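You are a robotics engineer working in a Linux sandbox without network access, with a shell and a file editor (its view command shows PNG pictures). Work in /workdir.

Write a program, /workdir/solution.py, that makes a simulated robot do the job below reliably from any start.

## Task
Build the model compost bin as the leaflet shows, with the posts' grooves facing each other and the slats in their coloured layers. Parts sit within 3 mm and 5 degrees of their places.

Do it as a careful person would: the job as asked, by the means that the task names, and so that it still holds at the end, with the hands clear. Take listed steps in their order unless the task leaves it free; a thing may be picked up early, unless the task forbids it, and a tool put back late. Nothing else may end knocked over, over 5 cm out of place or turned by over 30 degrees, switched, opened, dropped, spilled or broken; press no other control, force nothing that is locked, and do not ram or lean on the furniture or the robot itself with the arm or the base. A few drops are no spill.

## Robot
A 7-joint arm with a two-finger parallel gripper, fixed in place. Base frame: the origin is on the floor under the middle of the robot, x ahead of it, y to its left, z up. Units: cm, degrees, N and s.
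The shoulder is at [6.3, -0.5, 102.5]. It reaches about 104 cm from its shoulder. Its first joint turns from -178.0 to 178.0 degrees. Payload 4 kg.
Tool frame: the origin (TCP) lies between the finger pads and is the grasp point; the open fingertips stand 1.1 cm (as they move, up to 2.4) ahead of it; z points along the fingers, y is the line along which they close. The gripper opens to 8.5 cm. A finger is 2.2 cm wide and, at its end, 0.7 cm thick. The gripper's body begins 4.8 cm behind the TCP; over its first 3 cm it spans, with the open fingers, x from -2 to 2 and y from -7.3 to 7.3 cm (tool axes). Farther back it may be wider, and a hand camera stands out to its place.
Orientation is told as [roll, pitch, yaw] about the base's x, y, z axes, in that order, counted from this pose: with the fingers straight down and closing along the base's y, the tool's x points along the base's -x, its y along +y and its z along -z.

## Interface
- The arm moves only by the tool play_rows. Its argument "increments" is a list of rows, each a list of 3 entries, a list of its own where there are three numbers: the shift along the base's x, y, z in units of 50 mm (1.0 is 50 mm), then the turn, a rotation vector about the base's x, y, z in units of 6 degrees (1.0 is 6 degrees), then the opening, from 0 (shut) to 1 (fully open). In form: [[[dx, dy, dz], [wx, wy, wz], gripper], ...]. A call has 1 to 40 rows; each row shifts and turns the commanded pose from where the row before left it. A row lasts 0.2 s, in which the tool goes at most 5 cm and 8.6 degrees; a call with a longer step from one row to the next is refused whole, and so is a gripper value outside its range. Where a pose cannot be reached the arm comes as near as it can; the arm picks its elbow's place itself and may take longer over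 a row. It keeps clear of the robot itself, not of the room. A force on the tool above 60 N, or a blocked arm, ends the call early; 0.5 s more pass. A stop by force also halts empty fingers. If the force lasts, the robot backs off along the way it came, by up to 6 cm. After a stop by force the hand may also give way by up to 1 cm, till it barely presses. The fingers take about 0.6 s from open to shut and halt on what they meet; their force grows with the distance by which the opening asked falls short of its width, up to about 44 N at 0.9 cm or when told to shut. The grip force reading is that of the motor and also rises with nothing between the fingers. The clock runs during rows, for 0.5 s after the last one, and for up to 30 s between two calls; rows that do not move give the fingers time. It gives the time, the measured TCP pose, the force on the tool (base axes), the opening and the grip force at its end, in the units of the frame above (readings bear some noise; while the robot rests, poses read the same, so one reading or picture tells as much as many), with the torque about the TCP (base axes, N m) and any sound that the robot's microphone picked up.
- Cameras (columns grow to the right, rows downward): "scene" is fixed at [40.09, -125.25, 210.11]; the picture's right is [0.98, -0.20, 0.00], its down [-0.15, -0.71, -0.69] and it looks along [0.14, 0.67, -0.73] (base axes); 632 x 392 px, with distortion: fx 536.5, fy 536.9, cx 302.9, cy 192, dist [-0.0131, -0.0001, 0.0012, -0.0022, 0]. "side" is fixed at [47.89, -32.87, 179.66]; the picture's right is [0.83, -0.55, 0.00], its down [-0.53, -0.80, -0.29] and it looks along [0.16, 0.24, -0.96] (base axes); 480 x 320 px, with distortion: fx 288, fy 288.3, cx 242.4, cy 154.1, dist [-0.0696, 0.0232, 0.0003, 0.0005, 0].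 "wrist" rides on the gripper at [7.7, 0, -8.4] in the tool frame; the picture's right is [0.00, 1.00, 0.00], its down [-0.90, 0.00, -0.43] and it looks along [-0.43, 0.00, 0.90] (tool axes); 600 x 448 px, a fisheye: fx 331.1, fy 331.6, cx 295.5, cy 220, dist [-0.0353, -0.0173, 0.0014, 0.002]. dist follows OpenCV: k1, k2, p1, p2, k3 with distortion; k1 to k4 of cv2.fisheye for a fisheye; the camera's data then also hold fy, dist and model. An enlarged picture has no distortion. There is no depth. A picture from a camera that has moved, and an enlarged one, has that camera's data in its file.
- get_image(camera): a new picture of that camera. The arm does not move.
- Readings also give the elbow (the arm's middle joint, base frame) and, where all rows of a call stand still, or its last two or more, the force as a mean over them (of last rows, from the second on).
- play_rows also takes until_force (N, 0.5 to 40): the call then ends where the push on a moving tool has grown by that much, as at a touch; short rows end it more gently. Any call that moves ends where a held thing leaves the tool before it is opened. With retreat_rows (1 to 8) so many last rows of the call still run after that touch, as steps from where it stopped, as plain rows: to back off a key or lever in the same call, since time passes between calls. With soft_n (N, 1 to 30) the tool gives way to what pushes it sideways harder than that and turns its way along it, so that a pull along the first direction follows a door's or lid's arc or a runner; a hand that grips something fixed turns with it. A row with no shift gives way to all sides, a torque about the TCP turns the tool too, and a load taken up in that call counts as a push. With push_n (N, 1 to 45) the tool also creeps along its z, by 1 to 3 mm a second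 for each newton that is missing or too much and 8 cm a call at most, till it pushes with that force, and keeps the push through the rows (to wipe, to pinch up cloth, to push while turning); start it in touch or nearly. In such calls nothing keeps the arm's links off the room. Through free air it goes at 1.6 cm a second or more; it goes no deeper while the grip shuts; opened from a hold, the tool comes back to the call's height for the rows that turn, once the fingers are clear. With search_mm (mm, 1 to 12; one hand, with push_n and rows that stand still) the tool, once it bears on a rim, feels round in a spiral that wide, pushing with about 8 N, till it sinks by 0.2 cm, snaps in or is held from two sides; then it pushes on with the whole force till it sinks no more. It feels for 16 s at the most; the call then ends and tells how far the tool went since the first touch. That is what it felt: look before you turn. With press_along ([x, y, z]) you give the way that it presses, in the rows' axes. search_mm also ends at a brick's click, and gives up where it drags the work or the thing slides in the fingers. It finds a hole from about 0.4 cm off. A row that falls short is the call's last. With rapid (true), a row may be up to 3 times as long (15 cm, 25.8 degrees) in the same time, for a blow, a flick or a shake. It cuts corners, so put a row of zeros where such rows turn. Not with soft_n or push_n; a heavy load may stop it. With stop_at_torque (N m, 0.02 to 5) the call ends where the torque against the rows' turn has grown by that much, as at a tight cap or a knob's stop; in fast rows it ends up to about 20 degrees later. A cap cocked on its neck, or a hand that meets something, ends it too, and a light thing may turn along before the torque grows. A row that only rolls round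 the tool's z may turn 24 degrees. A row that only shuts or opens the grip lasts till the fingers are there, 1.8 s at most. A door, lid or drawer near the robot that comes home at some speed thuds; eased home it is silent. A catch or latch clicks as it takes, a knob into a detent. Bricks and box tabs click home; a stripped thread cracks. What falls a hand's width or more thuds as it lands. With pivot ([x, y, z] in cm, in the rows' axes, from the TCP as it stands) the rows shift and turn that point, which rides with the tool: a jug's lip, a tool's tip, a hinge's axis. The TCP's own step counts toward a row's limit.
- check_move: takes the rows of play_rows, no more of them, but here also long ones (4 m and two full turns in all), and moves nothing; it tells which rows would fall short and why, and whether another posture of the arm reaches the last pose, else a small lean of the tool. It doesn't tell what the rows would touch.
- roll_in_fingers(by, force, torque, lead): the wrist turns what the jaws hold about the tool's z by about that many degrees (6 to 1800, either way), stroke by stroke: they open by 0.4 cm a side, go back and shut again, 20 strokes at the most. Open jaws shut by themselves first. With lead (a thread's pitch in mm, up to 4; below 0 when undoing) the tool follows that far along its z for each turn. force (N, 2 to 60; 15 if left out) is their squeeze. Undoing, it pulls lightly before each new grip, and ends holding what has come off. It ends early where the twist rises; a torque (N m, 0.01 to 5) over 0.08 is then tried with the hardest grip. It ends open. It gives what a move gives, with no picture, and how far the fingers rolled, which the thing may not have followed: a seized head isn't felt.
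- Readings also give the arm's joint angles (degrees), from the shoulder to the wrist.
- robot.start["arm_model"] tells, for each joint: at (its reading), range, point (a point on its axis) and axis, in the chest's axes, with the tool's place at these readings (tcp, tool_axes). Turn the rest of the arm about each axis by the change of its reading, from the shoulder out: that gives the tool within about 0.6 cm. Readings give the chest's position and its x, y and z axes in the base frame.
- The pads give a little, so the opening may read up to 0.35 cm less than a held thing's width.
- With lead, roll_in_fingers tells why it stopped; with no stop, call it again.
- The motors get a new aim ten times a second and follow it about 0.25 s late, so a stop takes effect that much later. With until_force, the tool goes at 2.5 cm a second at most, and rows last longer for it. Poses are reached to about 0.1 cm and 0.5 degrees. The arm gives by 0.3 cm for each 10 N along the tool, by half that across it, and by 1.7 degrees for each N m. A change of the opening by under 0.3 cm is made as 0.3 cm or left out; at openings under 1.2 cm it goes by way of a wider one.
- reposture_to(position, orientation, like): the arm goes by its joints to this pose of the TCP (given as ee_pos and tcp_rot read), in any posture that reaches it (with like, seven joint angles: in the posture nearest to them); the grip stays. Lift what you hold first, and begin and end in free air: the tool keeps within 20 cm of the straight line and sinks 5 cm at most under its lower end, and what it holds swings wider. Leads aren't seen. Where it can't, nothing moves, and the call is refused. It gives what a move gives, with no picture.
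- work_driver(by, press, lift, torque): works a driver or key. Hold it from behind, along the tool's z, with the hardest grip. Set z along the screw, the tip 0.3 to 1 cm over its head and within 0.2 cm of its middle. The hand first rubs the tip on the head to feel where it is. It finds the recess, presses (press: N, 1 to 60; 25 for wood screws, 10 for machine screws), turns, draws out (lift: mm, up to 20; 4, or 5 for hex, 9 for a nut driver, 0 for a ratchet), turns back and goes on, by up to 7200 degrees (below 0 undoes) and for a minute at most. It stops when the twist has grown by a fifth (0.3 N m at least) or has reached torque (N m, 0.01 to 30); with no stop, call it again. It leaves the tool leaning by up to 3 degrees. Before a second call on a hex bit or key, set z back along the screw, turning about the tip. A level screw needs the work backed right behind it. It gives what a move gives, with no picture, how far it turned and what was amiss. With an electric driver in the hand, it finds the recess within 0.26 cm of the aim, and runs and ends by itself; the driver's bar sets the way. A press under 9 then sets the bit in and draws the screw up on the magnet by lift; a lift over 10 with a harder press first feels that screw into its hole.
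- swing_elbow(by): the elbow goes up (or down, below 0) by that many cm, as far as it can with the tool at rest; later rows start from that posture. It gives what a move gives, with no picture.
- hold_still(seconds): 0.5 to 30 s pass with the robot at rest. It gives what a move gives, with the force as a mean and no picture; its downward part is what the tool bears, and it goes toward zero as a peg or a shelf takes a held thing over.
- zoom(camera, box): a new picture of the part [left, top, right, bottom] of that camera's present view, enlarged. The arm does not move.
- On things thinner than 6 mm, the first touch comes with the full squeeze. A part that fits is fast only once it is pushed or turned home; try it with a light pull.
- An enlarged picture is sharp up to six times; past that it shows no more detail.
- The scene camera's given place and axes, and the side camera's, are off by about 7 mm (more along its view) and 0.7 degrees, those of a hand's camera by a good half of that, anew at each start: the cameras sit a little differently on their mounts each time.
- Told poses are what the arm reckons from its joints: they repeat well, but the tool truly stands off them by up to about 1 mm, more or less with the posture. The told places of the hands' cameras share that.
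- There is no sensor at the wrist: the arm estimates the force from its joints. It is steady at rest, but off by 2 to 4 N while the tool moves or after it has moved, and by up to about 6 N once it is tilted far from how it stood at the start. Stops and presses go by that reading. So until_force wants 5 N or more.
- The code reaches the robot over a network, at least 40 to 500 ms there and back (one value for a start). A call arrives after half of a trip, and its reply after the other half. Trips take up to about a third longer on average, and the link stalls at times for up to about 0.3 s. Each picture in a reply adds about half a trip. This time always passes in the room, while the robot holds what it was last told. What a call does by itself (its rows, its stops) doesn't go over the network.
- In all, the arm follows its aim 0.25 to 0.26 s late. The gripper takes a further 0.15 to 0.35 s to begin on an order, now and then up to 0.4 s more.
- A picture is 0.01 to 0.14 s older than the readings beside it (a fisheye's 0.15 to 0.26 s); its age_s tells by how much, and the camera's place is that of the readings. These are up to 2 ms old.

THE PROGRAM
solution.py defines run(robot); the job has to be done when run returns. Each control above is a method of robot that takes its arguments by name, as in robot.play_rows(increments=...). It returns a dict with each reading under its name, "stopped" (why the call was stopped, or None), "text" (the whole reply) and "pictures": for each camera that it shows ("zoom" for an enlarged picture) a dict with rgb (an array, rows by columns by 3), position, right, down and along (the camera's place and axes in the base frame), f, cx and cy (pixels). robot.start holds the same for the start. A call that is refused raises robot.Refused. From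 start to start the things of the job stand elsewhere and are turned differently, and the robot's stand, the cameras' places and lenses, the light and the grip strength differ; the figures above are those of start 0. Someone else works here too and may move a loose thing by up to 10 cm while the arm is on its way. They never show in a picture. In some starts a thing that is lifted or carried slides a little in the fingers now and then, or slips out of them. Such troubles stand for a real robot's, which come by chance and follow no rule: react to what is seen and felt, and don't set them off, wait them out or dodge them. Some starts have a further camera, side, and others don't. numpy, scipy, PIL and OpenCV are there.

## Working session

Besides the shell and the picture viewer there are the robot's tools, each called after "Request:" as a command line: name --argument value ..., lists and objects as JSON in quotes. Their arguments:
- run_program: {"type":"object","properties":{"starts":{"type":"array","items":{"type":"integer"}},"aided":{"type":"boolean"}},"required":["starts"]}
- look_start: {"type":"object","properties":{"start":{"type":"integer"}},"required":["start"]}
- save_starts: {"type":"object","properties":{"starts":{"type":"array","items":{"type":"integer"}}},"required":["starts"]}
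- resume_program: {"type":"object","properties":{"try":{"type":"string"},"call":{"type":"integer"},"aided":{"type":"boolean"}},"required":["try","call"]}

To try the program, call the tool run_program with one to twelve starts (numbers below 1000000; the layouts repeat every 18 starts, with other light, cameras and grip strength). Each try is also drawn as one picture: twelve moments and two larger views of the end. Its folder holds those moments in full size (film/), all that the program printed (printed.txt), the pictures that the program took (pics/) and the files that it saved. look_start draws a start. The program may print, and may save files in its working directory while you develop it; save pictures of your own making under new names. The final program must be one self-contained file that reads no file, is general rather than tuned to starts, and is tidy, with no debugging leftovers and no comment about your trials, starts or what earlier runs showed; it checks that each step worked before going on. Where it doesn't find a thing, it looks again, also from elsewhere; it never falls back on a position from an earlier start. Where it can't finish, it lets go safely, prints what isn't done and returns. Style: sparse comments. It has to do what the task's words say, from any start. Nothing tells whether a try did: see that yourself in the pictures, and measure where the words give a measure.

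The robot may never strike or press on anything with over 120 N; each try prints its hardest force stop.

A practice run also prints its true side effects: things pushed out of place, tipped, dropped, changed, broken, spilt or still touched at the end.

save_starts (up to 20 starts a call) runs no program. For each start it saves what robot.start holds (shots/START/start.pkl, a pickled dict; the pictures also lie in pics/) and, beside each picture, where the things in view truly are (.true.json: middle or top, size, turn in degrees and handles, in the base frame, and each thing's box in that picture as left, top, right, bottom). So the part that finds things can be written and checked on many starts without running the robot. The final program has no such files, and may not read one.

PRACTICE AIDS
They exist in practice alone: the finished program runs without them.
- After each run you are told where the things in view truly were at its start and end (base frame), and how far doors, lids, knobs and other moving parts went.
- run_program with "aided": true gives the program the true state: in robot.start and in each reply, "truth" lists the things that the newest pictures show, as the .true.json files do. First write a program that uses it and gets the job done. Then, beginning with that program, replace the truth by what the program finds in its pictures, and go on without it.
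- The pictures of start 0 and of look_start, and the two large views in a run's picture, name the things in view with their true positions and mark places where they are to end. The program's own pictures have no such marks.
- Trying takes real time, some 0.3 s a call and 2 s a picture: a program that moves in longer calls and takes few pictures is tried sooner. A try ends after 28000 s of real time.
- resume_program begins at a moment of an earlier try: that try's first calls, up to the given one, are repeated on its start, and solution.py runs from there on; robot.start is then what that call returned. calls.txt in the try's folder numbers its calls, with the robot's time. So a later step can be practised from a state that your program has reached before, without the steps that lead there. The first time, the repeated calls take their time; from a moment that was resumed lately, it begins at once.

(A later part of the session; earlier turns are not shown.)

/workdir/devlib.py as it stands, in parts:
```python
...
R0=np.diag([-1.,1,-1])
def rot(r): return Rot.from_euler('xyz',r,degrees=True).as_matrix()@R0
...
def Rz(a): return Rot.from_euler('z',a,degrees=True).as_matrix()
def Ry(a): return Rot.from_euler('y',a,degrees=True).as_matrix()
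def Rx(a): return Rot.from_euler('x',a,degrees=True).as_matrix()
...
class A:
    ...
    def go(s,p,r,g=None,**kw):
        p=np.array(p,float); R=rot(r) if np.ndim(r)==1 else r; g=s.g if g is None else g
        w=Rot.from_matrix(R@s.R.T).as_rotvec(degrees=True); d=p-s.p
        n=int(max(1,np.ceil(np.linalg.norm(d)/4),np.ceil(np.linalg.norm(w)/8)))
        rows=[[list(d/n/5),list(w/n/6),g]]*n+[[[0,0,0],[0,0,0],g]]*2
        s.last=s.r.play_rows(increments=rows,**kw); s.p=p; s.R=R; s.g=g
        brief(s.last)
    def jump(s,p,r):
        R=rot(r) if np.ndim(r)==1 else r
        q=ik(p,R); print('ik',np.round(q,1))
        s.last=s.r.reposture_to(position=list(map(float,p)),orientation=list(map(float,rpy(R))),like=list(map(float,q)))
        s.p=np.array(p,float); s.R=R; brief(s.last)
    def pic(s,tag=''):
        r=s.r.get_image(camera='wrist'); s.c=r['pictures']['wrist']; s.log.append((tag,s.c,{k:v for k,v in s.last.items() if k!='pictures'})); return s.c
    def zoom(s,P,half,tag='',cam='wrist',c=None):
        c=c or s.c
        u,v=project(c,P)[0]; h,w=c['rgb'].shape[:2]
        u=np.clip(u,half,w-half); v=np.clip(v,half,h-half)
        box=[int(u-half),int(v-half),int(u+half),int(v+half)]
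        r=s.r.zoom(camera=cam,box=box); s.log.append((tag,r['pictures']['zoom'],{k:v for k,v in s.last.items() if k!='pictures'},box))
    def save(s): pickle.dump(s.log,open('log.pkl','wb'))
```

View /workdir/view/a.png

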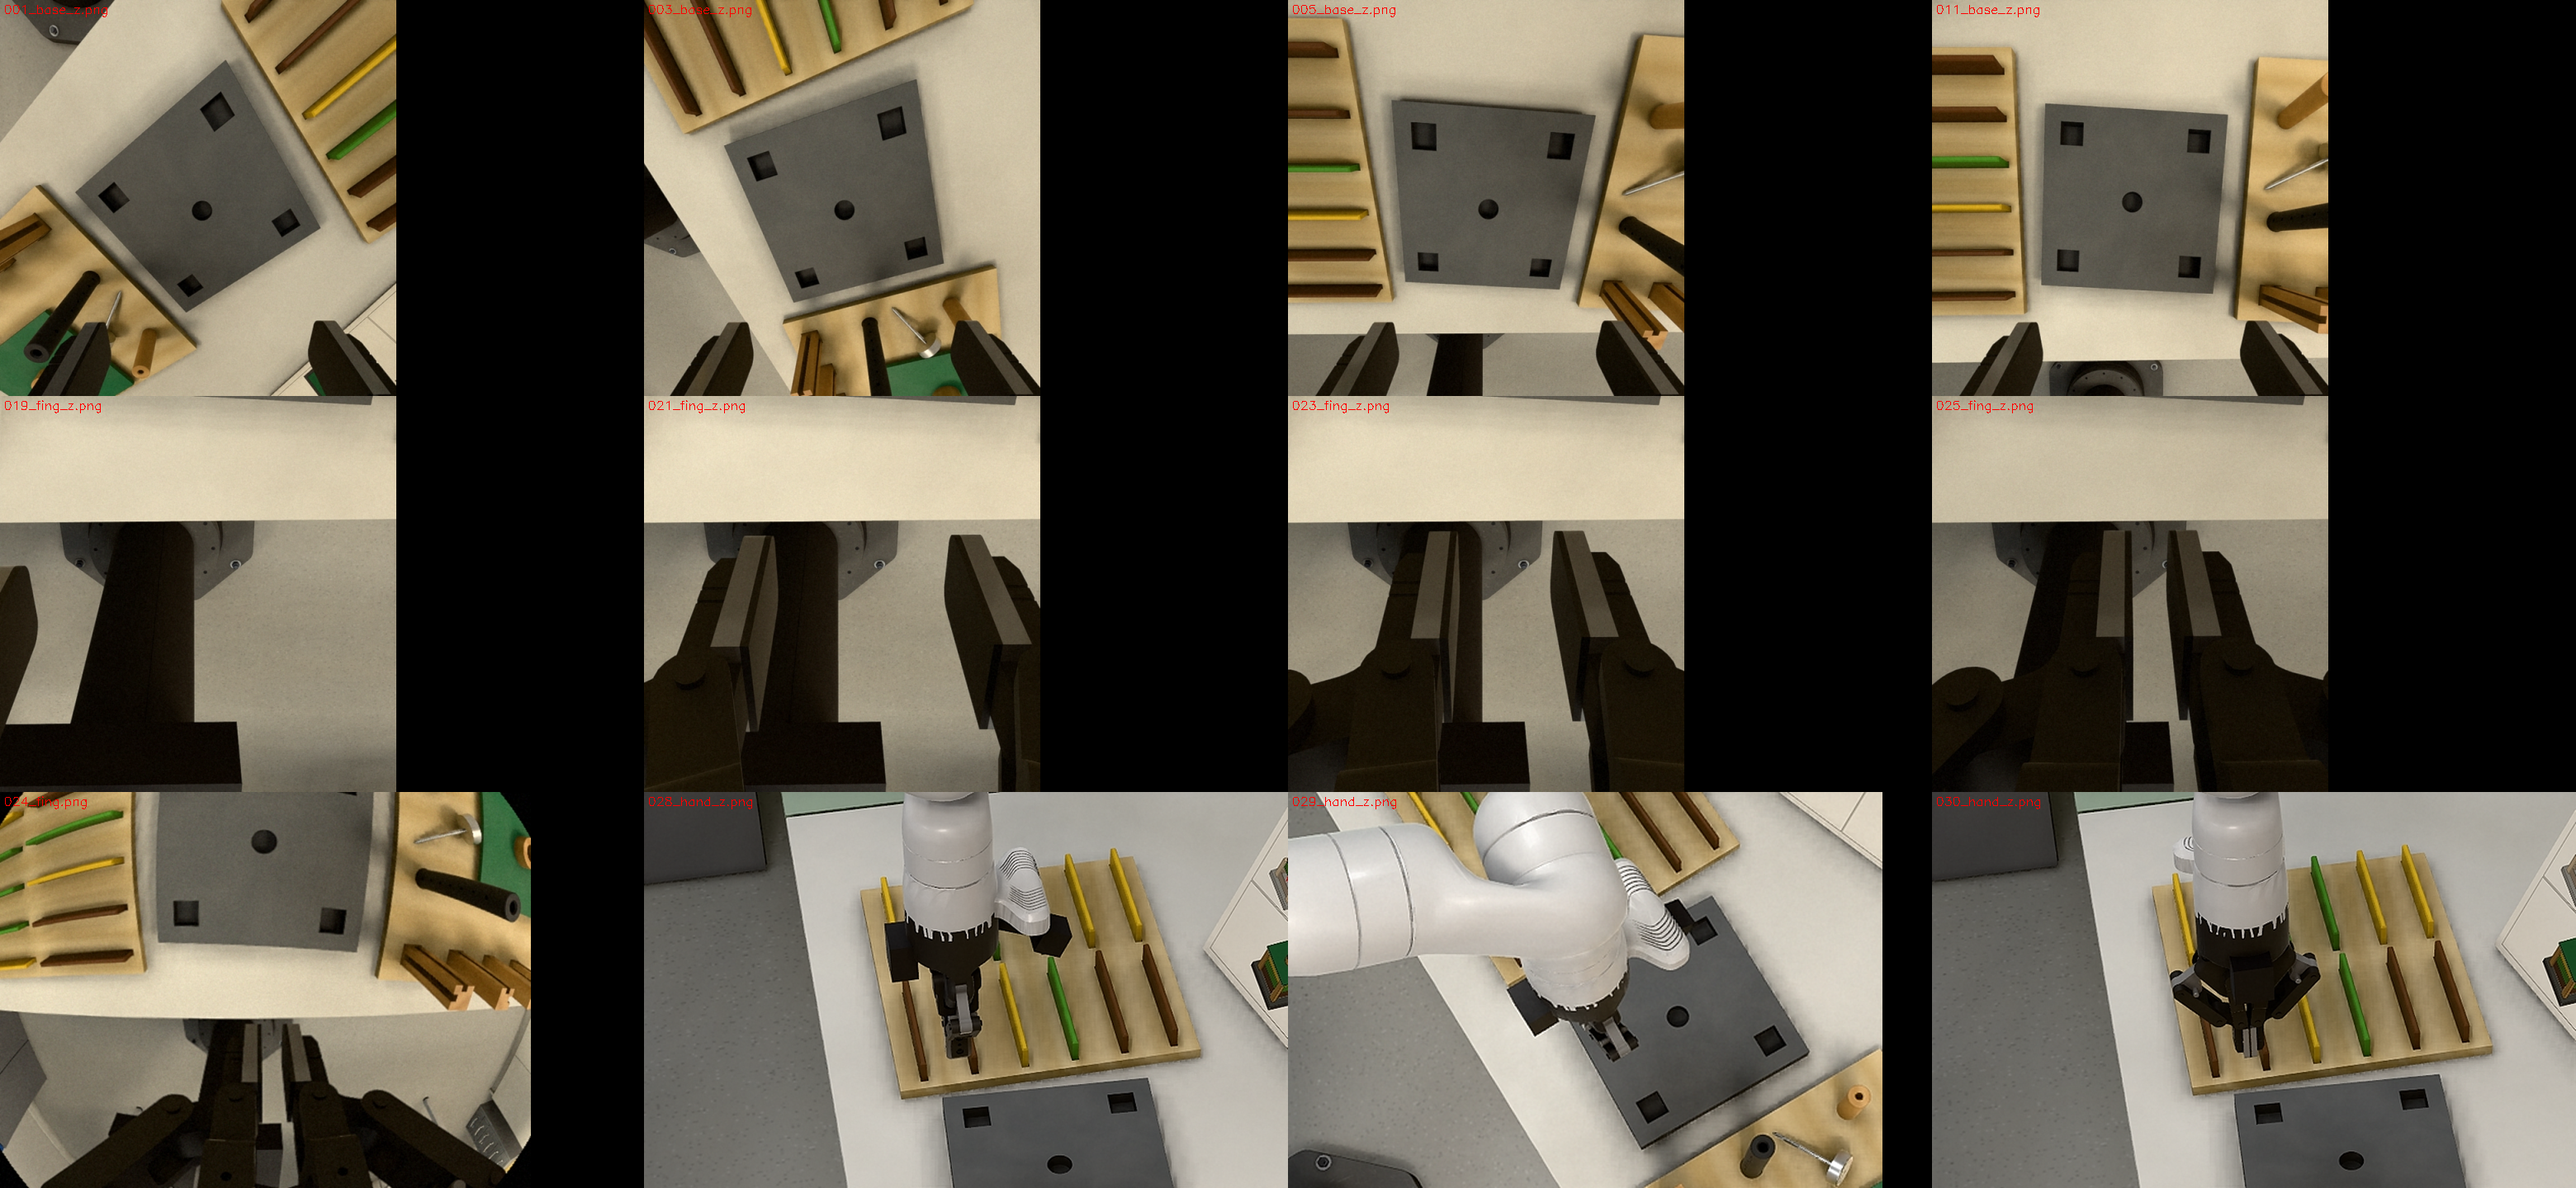

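View /workdir/view/b.png

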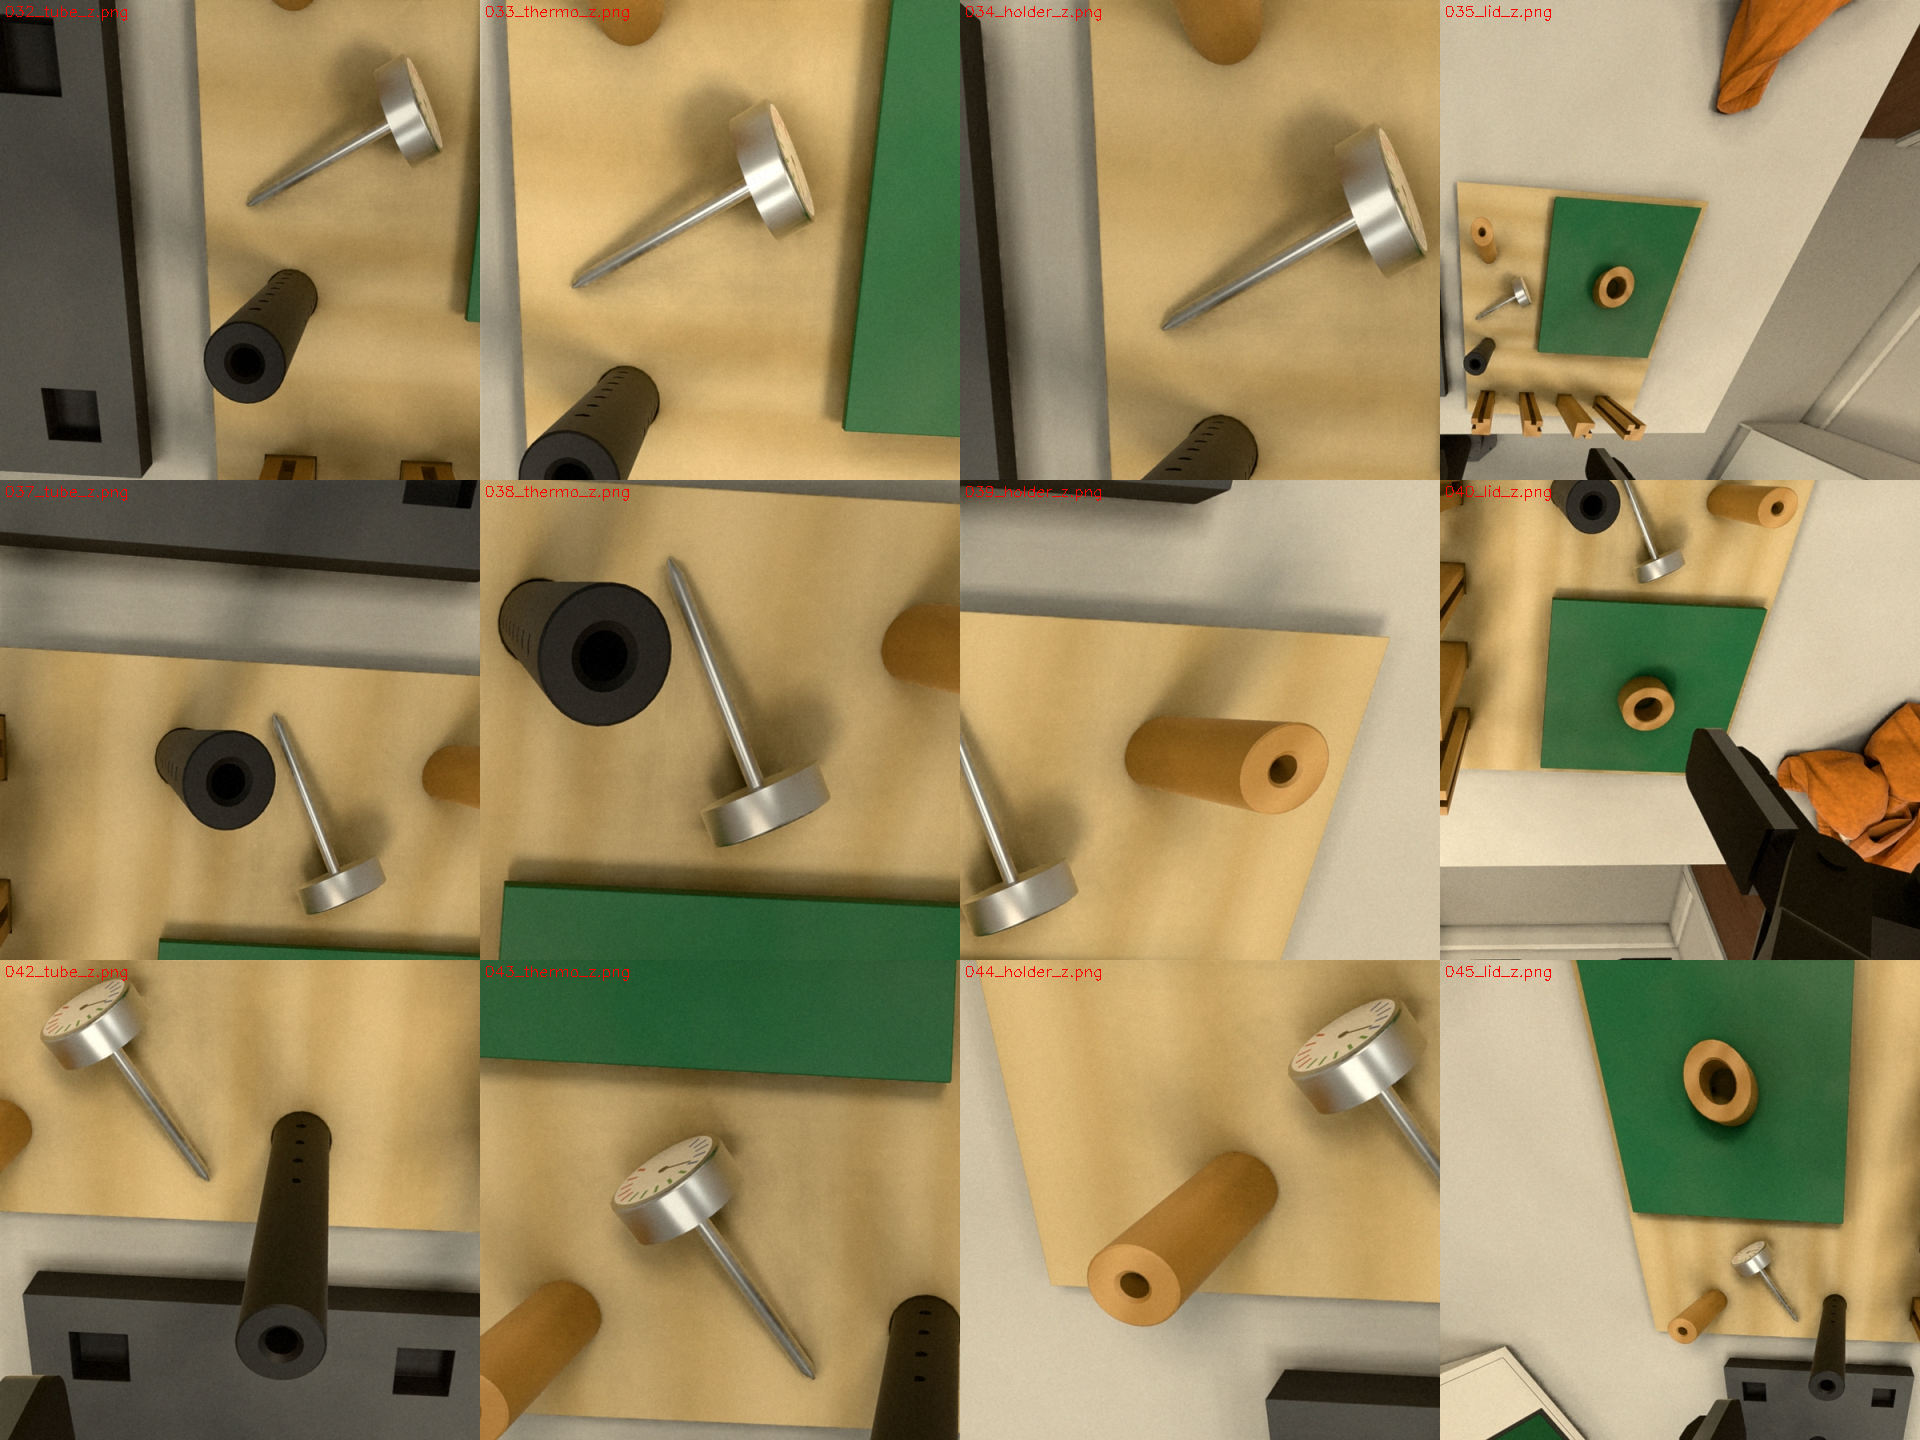

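```bash
cd /workdir; cat > vis0.py <<'E'
import numpy as np, cv2
from scipy.spatial.transform import Rotation as Rot
from devlib import *
def rv(v): return Rot.from_rotvec(v,degrees=True).as_matrix()
class View:
    def __init__(s,p):
        s.rgb=p['rgb']; s.img=s.rgb.astype(np.float32)
        M=np.stack([p['right'],p['down'],p['along']],1); u,_,vt=np.linalg.svd(M); s.R0=u@vt; s.c0=np.array(p['position'],float)
        s.f=np.array([p['f'],p.get('fy',p['f'])]); s.pp=np.array([p['cx'],p['cy']]); s.k=p.get('dist') if p.get('model')=='fisheye' else None
        s.set(np.zeros(6))
    def set(s,e): s.R=s.R0@rv(e[3:]); s.c=s.c0+s.R0@e[:3]; return s
    def project(s,P):
        Q=(np.asarray(P)-s.c)@s.R
        if s.k is None: return Q[...,:2]/Q[...,2:]*s.f+s.pp
        h=np.hypot(Q[...,0],Q[...,1])+1e-12; t=np.arctan2(h,Q[...,2]); t2=t*t; k=s.k
        return Q[...,:2]*(t*(1+t2*(k[0]+t2*(k[1]+t2*(k[2]+t2*k[3]))))/h)[...,None]*s.f+s.pp
    def ray(s,uv):
        a=(np.asarray(uv,float)-s.pp)/s.f
        d=np.concatenate([a,np.ones(a.shape[:-1]+(1,))],-1)@s.R.T
        return d/np.linalg.norm(d,axis=-1,keepdims=True)
def poly(P,n=1,closed=True):
    P=np.array(P,float); Q=np.roll(P,-1,0)
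    if not closed: P,Q=P[:-1],Q[:-1]
    t=np.linspace(0.08,0.92,n+1) if n>1 else np.array([0.,1.])
    X=P[:,None]+(Q-P)[:,None]*t[None,:,None]
    return np.stack([X[:,:-1],X[:,1:]],2).reshape(-1,2,3)
def square(c,h,z,n): return poly([[c[0]+a*h,c[1]+b*h,z] for a,b in ((1,1),(-1,1),(-1,-1),(1,-1))],n)
def circle(c,r,z,n=32):
    a=np.arange(n)*2*np.pi/n; r=r*(1+(np.pi/n)**2/3)
    return poly(np.stack([c[0]+r*np.cos(a),c[1]+r*np.sin(a),np.full(n,z)],1))
def search(v,S,R,sign=0):
    U=v.project(S); d=U[:,1]-U[:,0]; L=np.linalg.norm(d,axis=1); n=np.stack([d[:,1],-d[:,0]],1)/L[:,None]
    t=np.linspace(0.1,0.9,7); o=np.arange(-R-3,R+3.1,0.5)
    G=(U[:,0,None,None]+d[:,None,None]*t[None,:,None,None]+n[:,None,None]*o[None,None,:,None]).astype(np.float32)
    I=cv2.remap(v.img,G[...,0].reshape(-1,len(o)),G[...,1].reshape(-1,len(o)),cv2.INTER_LINEAR,borderMode=cv2.BORDER_REPLICATE).reshape(len(S),7,len(o),3).mean(1)
    from scipy.ndimage import gaussian_filter1d
    D=gaussian_filter1d(I,1.6,axis=1,order=1)*2
    g=np.linalg.norm(D,axis=2)
    sign=np.broadcast_to(sign,len(S))
    g=np.where((sign[:,None]*D.sum(2))<0,0,g)
    k=np.argmax(g[:,6:-6]*(1-0.5*(o[6:-6]/R)**2),1)+6; i=np.arange(len(S))
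    for _ in range(2): k=np.clip(k+(g[i,k+1]>g[i,k])-(g[i,k-1]>g[i,k]).astype(int),2,len(o)-3)
    a,b,c=g[i,k-1],g[i,k],g[i,k+1]; off=o[k]+0.5*np.clip(0.5*(a-c)/np.minimum(a-2*b+c,-1e-6),-1,1)
    m=U.mean(1); h,w=v.rgb.shape[:2]
    ok=(b>3)&(m.min(1)>R)&(m[:,0]<w-R)&(m[:,1]<h-R)&(L>1)
    return m+n*off[:,None],n,ok,b
def draw(v,S,sc=1,im=None,col=(255,0,0)):
    im=cv2.resize(v.rgb,None,fx=sc,fy=sc,interpolation=cv2.INTER_CUBIC) if im is None else im
    for a,b in (v.project(S)+0.5)*sc-0.5: cv2.line(im,tuple((a*16).astype(int)),tuple((b*16).astype(int)),col,1,cv2.LINE_AA,4)
    return im
E
cat > ba.py <<'E'
import pickle,sys
from vis0 import *
from scipy.optimize import least_squares
L=pickle.load(open('runs/004_start0/log.pkl','rb'))
Z=[e for e in L if e[0]=='base' and 'model' not in e[1]]
V=[View(e[1]) for e in Z]
def model(g,pose):
    sp,hs,r=g
    S=[square([0,0],10,0,8)]+[square([a*sp,b*sp],hs,0,2) for a in (1,-1) for b in (1,-1)]+[circle([0,0],r,0,12)]
    return np.concatenate(S)@Rz(pose[3]).T+pose[:3]
g0=[7,1.27,1.1]; pose=np.array([64.1,-9.5,76.2,-4])
def vis(v,S):
    d=S[:,1]-S[:,0]; out=np.cross(d,[0,0,1]); ok=np.ones(len(S),bool)
    ok[:32]=np.einsum('ij,ij->i',out,v.c-S[:,0])[:32]<0
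    return ok
E=[np.array([0,0,0,0,0,0.]) for v in V]; g=np.array(g0)
for R in (14,8,4,2,2):
    obs=[]
    for v,e in zip(V,E):
        v.set(e); S=model(g,pose); m,n,ok,b=search(v,S,R,-1); obs.append((m,n,ok&vis(v,S)))
    def res(x):
        S=model(x[:3] if R<5 else g0,pose); out=[]
        for i,v in enumerate(V):
            v.set(x[3+6*i:9+6*i]); m,n,ok=obs[i]
            out.append(np.einsum('ij,ij->i',v.project(S).mean(1)-m,n)[ok])
            out.append(x[3+6*i:9+6*i]*(1 if R>5 else 0.01))
        return np.concatenate(out)
    r=least_squares(res,np.concatenate([g]+E),loss='cauchy',f_scale=R/5)
    g=r.x[:3]; E=list(r.x[3:].reshape(-1,6)); print(R,g,np.median(abs(r.fun)))
np.set_printoptions(precision=3,suppress=True,linewidth=150)
for e in E: print(e)
# joint hand-eye
def res(x):
    S=model(g,x[6:10]); out=[]
    for i,v in enumerate(V):
        v.set(x[:6]); m,n,ok=obs[i]; out.append(np.einsum('ij,ij->i',v.project(S).mean(1)-m,n)[ok])
    return np.concatenate(out)
r=least_squares(res,np.r_[np.zeros(6),pose],loss='cauchy',f_scale=1); print(r.x,np.median(abs(r.fun)))
he=r.x[:6]
for i,v in enumerate(V):
    v.set(he); m,n,ok=obs[i]
    q=least_squares(lambda p:np.einsum('ij,ij->i',v.project(model(g,p)).mean(1)-m,n)[ok],r.x[6:10],loss='cauchy',f_scale=0.5); print(q.x-r.x[6:10],np.median(abs(q.fun)),Z[i][2]['joint angles'])
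cv2.imwrite('view/a.png',np.hstack([draw(V[i],model(g,r.x[6:10]),2)[100:1000,150:1000] for i in (2,5)])[:,:,::-1])
E
python3 ba.py
```

```text
14 [  9.27070264  27.94450663 -16.6224559 ] 0.30807342547034733
8 [  4.38074779  27.38961729 -17.68266492] 0.14354860553069157
4 [  4.43318732  27.54825135 -17.57655524] 0.08248460431007831
2 [  4.47131244  27.59690717 -17.58829164] 0.05875690348785559
2 [  4.4669083   27.58426871 -17.56444206] 0.058484567795075174
[-0.67  -0.208  0.505 -0.406  0.367  0.823]
[-0.486 -0.125  0.502 -0.394  0.323  0.814]
[-0.389  0.782  0.919  1.232  0.195  0.915]
[-0.216 -0.174  0.514 -0.056 -0.026  0.638]
[-0.673 -1.178  0.438 -1.752  0.438  1.069]
[-0.49  -0.036  0.55  -0.055  0.462  0.83 ]
[-0.529 -0.463  0.553 -0.839  0.459  0.89 ]
[-0.673 -0.217  0.476 -0.521  0.552  0.854]
[-0.612 -0.555  0.435 -0.666  0.498  0.914]
[-0.616 -0.353  0.548 -0.526  0.631  0.155 64.123 -9.377 76.136 -3.272] 0.20067120057250346
[ 0.016  0.    -0.01  -0.015] 0.06837499202618705 [-10.2, 41.0, -1.5, 56.9, 0.8, 82.1, 149.1]
[-0.02   0.001 -0.05   0.   ] 0.06682796469964114 [-9.8, 41.2, -0.8, 56.4, 0.5, 82.5, 79.1]
[ 0.003 -0.014  0.028  0.017] 0.14422051884672965 [-8.7, 41.1, 1.6, 56.7, -0.9, 82.3, 10.2]
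[ 0.008  0.021  0.048 -0.04 ] 0.07914385453391509 [-8.8, 40.9, 1.7, 56.9, -1.2, 82.1, -59.7]
[-0.01  -0.012  0.009 -0.   ] 0.14920410405955525 [-8.7, 40.9, 1.6, 57.0, -0.9, 82.0, -130.2]
[ 0.015 -0.005 -0.023 -0.041] 0.06723292993582172 [-15.5, 17.7, -2.2, 103.2, -5.9, 39.6, 17.3]
[ 0.082 -0.013  0.069 -0.015] 0.03140248238668059 [-7.7, 68.4, 3.3, 9.0, -0.8, 117.6, 9.1]
[-0.011  0.007 -0.021 -0.023] 0.06471801575179774 [-27.3, 52.9, -3.0, 43.5, -15.6, 92.3, 115.8]
[-0.002  0.004 -0.017  0.033] 0.12579996579841055 [8.7, 43.0, -0.8, 63.1, 20.5, 78.0, -104.3]
```

```bash
cd /workdir; sed -i 's/g=r.x\[:3\]; E=/g=r.x[:3] if R<5 else g; E=/' ba.py; python3 ba.py
```

```text
14 [7.   1.27 1.1 ] 0.30807342547034733
8 [7.   1.27 1.1 ] 0.3286054745116809
4 [6.99703702 1.24222562 1.14876812] 0.07331367805064747
2 [6.99811937 1.24261522 1.14828411] 0.059283385621002396
2 [6.99813522 1.24264715 1.14827329] 0.05959219778457425
[-0.539 -0.276  0.488 -0.516  0.181  0.734]
[-0.396 -0.232  0.481 -0.553  0.186  0.767]
[-0.478 -0.309  0.497 -0.484  0.418  0.836]
[-0.486 -0.356  0.486 -0.346  0.377  0.808]
[-0.439 -0.262  0.478 -0.286  0.072  0.704]
[-0.549 -0.177  0.511 -0.29   0.556  0.836]
[-0.414 -0.336  0.604 -0.606  0.257  0.774]
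[-0.562 -0.195  0.479 -0.488  0.367  0.813]
[-0.563 -0.247  0.476 -0.175  0.413  0.815]
[-0.593 -0.217  0.544 -0.309  0.649 -0.094 64.118 -9.385 76.166 -3.046] 0.18381239943994668
[ 0.018 -0.001 -0.027 -0.012] 0.10440860881767386 [-10.2, 41.0, -1.5, 56.9, 0.8, 82.1, 149.1]
[-0.019 -0.003 -0.057  0.015] 0.124537590494687 [-9.8, 41.2, -0.8, 56.4, 0.5, 82.5, 79.1]
[-0.019 -0.012  0.     0.003] 0.11115083994779665 [-8.7, 41.1, 1.6, 56.7, -0.9, 82.3, 10.2]
[ 0.001  0.023  0.036 -0.009] 0.07102373844046259 [-8.8, 40.9, 1.7, 56.9, -1.2, 82.1, -59.7]
[-0.009 -0.009  0.002  0.005] 0.08668158161685942 [-8.7, 40.9, 1.6, 57.0, -0.9, 82.0, -130.2]
[ 0.014 -0.003 -0.005 -0.02 ] 0.06719241052928626 [-15.5, 17.7, -2.2, 103.2, -5.9, 39.6, 17.3]
[ 0.06  -0.009  0.073  0.007] 0.16852268962986472 [-7.7, 68.4, 3.3, 9.0, -0.8, 117.6, 9.1]
[-0.01   0.002 -0.009 -0.009] 0.10457550740935768 [-27.3, 52.9, -3.0, 43.5, -15.6, 92.3, 115.8]
[-0.002 -0.011 -0.04  -0.013] 0.09557314940283415 [8.7, 43.0, -0.8, 63.1, 20.5, 78.0, -104.3]
```

View /workdir/view/a.png

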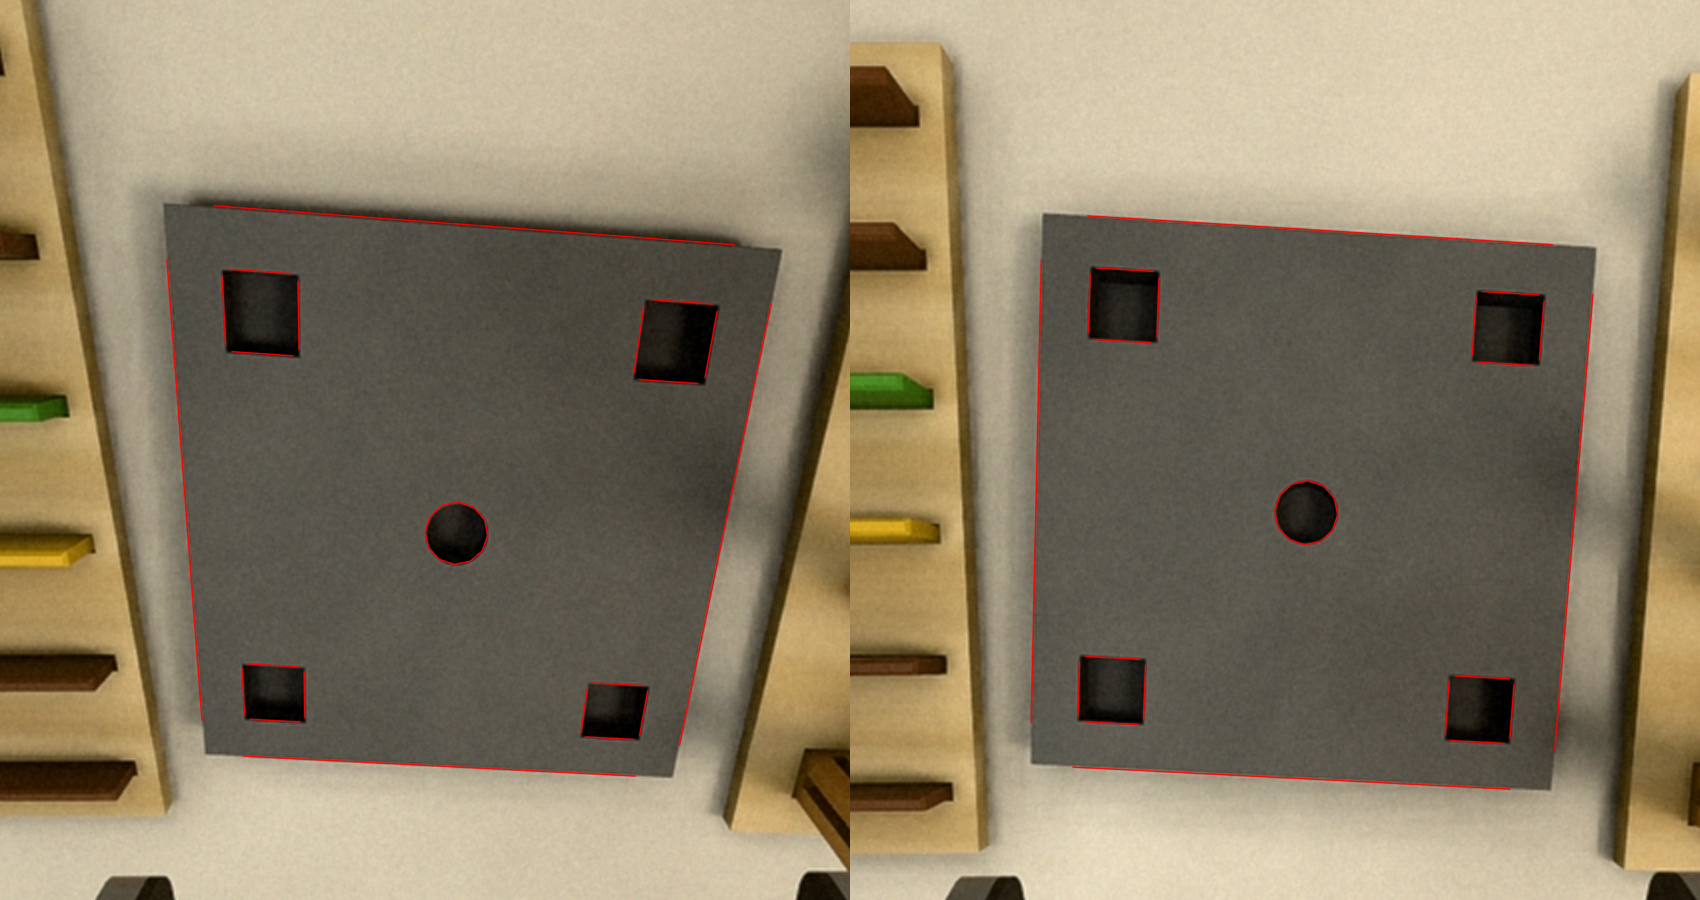

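```bash
cd /workdir; cat > ba2.py <<'E'
exec(open('ba.py').read().split('# joint hand-eye')[0].replace('print(','(lambda *a:0)('))
g=np.array([7,1.245,1.148])
VV={i:View(L[i][1]) for i in range(31,51) if 'model' not in L[i][1]}
he=np.array([-0.5,-0.25,0.5,-0.4,0.35,0.7])
def tri(pts):
    A=np.zeros((3,3)); b=np.zeros(3)
    for i,uv in pts.items():
        v=VV[i].set(he); d=v.ray(np.array(uv)*1.25); M=np.eye(3)-np.outer(d,d); A+=M; b+=M@v.c
    return np.linalg.solve(A,b)
tube=tri({32:(244,362),37:(228,300),42:(281,381)}); hold=tri({39:(324,288),44:(174,324)}); col=tri({35:(176,287),40:(208,229),45:(280,123)})
tip=tri({33:(93,287),38:(190,77),43:(334,418)}); neck=tri({33:(269,187),38:(276,305),43:(222,268)})
print(tube,hold,col,tip,neck,np.linalg.norm(tip-neck))
lid=[tri(p) for p in ({35:(116,197),40:(326,128),45:(194,251)},{35:(100,352),40:(113,119),45:(403,262)})]
print(lid,np.linalg.norm(lid[0]-lid[1]))
print('tray',tri({39:(428,157),44:(91,325),35:(18,182)}))
M={'tube':([32,37,42,47,38],np.r_[tube,1.1]),'hold':([39,44,49,40],np.r_[hold,1.1]),'col':([35,40,45,50],np.r_[col,2.0])}
X=np.concatenate([he,pose]+[m[1] for m in M.values()])
for R in (8,4,3,2):
    ob=[]
    for k,(ids,_) in enumerate(M.values()):
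        p=X[10+4*k:14+4*k]
        for i in ids: ob.append((k,i)+search(VV[i].set(X[:6]),circle(p,p[3],p[2]),R)[:3])
    def res(x):
        S=model(g,x[6:10]); out=[]
        for i,v in enumerate(V):
            v.set(x[:6]); m,n,ok=obs[i]; out.append(np.einsum('ij,ij->i',v.project(S).mean(1)-m,n)[ok])
        for k,i,m,n,ok in ob:
            p=x[10+4*k:14+4*k]; out.append(0.7*np.einsum('ij,ij->i',VV[i].set(x[:6]).project(circle(p,p[3],p[2])).mean(1)-m,n)[ok])
        return np.concatenate(out)
    r=least_squares(res,X,loss='cauchy',f_scale=R/4); X=r.x; print(X[:10],X[10:].reshape(-1,4).tolist(),np.median(abs(r.fun)))
he=X[:6]
def fit(ids,mod,x,Rs=(10,5,3,2),sign=0):
    x=np.array(x,float)
    for R in Rs:
        ob=[search(VV[i].set(he),mod(x),R,sign)[:3] for i in ids]
        r=least_squares(lambda x:np.concatenate([np.einsum('ij,ij->i',VV[i].project(mod(x)).mean(1)-m,n)[ok] for i,(m,n,ok) in zip(ids,ob)]),x,loss='cauchy',f_scale=R/4); x=r.x
    print(x,np.median(abs(r.fun))); return x
t=X[10:14]; c=X[18:22]; h=X[14:18]
print('tube bore'); fit([37,38,32],lambda x:circle(t,x[0],t[2]),[0.56],(4,3,2)); fit([37,38],lambda x:circle(t,x[0],t[2]-0.15),[0.41],(4,3,2))
print('collar bore'); fit([35,40,45,50],lambda x:circle(c,x[0],c[2]),[1.2],(4,3,2))
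print('holder bore'); fit([39,44],lambda x:circle(h,x[0],h[2]-.15),[.33],(4,3,2))
print('lid'); l=fit([35,40,45,50],lambda x:square([0,0],x[4],0,10)@Rz(x[3]).T+x[:3],[c[0],c[1],lid[0][2],-3,8.5])
def cyl(x):
    a=Rz(x[3])@Ry(x[4]); 
    return np.concatenate([circle([0,0],x[5],0,24),circle([0,0],x[5],x[6],24)])@a.T+x[:3]
d=neck-tip; d/=np.linalg.norm(d); x=np.r_[neck,np.degrees(np.arctan2(d[1],d[0])),np.degrees(np.arccos(d[2])),1.6,1.2]
print(x)
ims=[draw(VV[i].set(he),cyl(x),1) for i in (33,38,43,48)]
cv2.imwrite('view/a.png',np.hstack(ims)[:,:,::-1])
E
python3 ba2.py
```

```text
[ 61.884 -26.397  88.847] [ 73.39  -27.052  82.362] [ 69.097 -43.341  78.288] [ 65.596 -24.768  75.508] [ 68.061 -30.617  78.282] 6.927046820473218
[array([ 78.318, -35.204,  76.175]), array([ 60.964, -34.309,  76.41 ])] 17.377846118967174
tray [ 79.86  -23.853  75.495]
[-0.552 -0.285  0.535 -0.421  0.502  0.268 64.121 -9.388 76.161 -3.436] [[61.84693713707615, -26.387344543296127, 88.85216241761974, 1.0974356721254004], [73.33017641353581, -26.946814028034552, 82.37376322974015, 1.103383438533884], [69.21270975911725, -43.25986277807973, 78.34397872012899, 2.191649924510312]] 0.1741068799921646
[-0.551 -0.281  0.512 -0.424  0.499  0.266 64.118 -9.387 76.175 -3.436] [[61.850227023009076, -26.384038555965777, 88.85979644066657, 1.098158448595854], [73.33476383190427, -26.94452816640292, 82.38869266590565, 1.102765842005259], [69.22069864660045, -43.267313197804725, 78.34748971029568, 2.1932456725964538]] 0.15608961060213622
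[-0.548 -0.277  0.501 -0.422  0.492  0.281 64.117 -9.387 76.183 -3.453] [[61.85307608523781, -26.383937407567718, 88.86652511036941, 1.098523504349003], [73.34082743742331, -26.947785667520574, 82.39373793512033, 1.1024617925290319], [69.21959942849814, -43.27299674765472, 78.35227637683661, 2.1937848401006272]] 0.14892761737636406
[-0.546 -0.274  0.486 -0.424  0.483  0.302 64.116 -9.386 76.195 -3.476] [[61.85641298030841, -26.38247324562289, 88.87445125283358, 1.0989306034067694], [73.34772981303384, -26.95194048462455, 82.40194648251025, 1.1023200009159206], [69.21786632584525, -43.279888424267035, 78.36056626283569, 2.1946210226203124]] 0.14214907991174766
tube bore
[0.548] 0.5793487742080894
[0.396] 0.5347984481887236
collar bore
[1.22] 0.3160832072289576
holder bore
[0.297] 1.11385919801939
lid
[ 69.204 -43.253  76.416  -2.925   8.687] 0.17725481069464238
[ 68.061 -30.617  78.282 -67.144  66.393   1.6     1.2  ]
```

View /workdir/view/a.png

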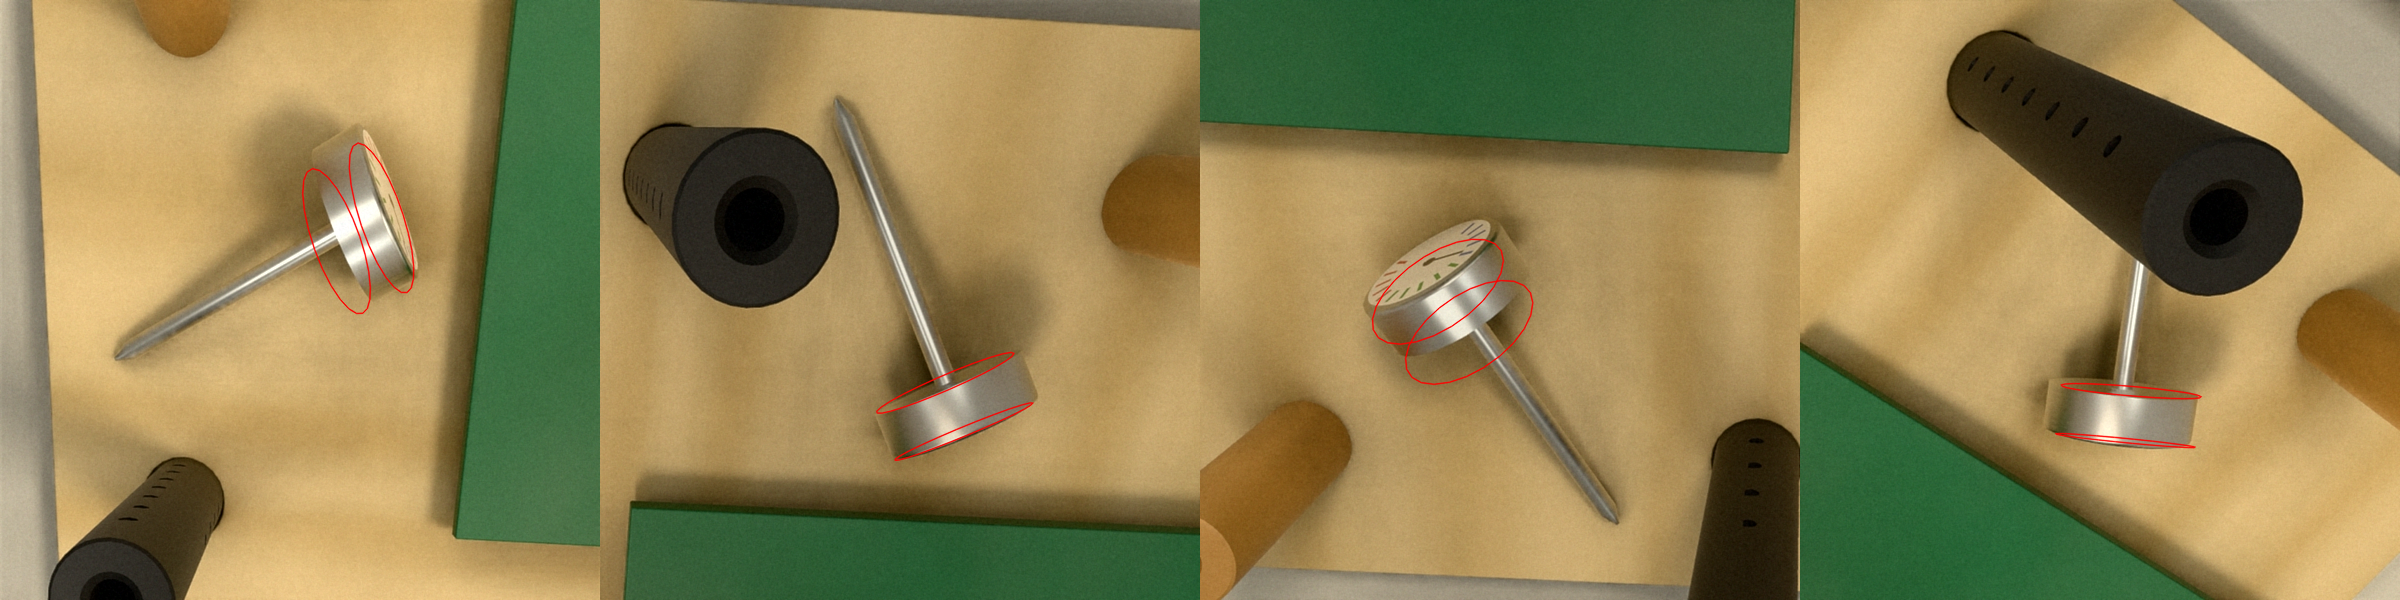

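```bash
cd /workdir; cat devlib.py > solution.py; cat >> solution.py <<'E'
def run(robot):
    global brief
    a=A(robot); t0=time.time()
    def brief(r): pass
    def show(tag):
        r=a.last; e=Rot.from_matrix(rot(r['tcp_rot'])@a.R.T).as_rotvec(degrees=True)
        print(tag,np.round((np.array(r['ee_pos'])-a.p)*10,1),np.round(e,1),r['force'],r['time_s'])
    a.jump([57,-9.5,95],[0,0,-180]); show('jump')
    for i in range(4):
        a.go(a.p+[0,0,1],a.R); show('up'); a.go(a.p+[0,0,-1],a.R); show('down')
    for i in range(8): a.go(a.p+[0.02,0,0],a.R); show('x+.2')
    for i in range(8): a.go(a.p+[0,0.02,0],a.R); show('y+.2')
    for i in range(8): a.go(a.p+[0,0,-0.2],a.R); show('z-2')
    for i in range(4): a.go(a.p,Rz(0.1)@a.R); show('yaw.1')
    for i in range(3):
        a.last=robot.hold_still(seconds=2); show('hold')
    for i in range(5):
        a.last=robot.play_rows(increments=[[[0,0,-0.02],[0,0,0],1]]*5,until_force=8); a.p=a.p+[0,0,-0.5]; show('slow'); 
    print(a.last['text'])
    print(time.time()-t0)
    sc=robot.start['pictures']['scene']
    for g in (0.07,1.0):
      for yaw in (-180-11,-90-11):
        R=Rx(0)@Rz(yaw)@R0
        R=Rot.from_rotvec(-40*np.array(sc['right']),degrees=True).as_matrix()@R
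        a.go(a.p,a.R,g)
        a.jump([58,-22,105],R); a.go(a.p,a.R,g); a.pic('w')
        a.zoom(a.p-R[:,2]*8,50,'hand','scene',sc)
    a.save()
E
```

```text
(no output)
```

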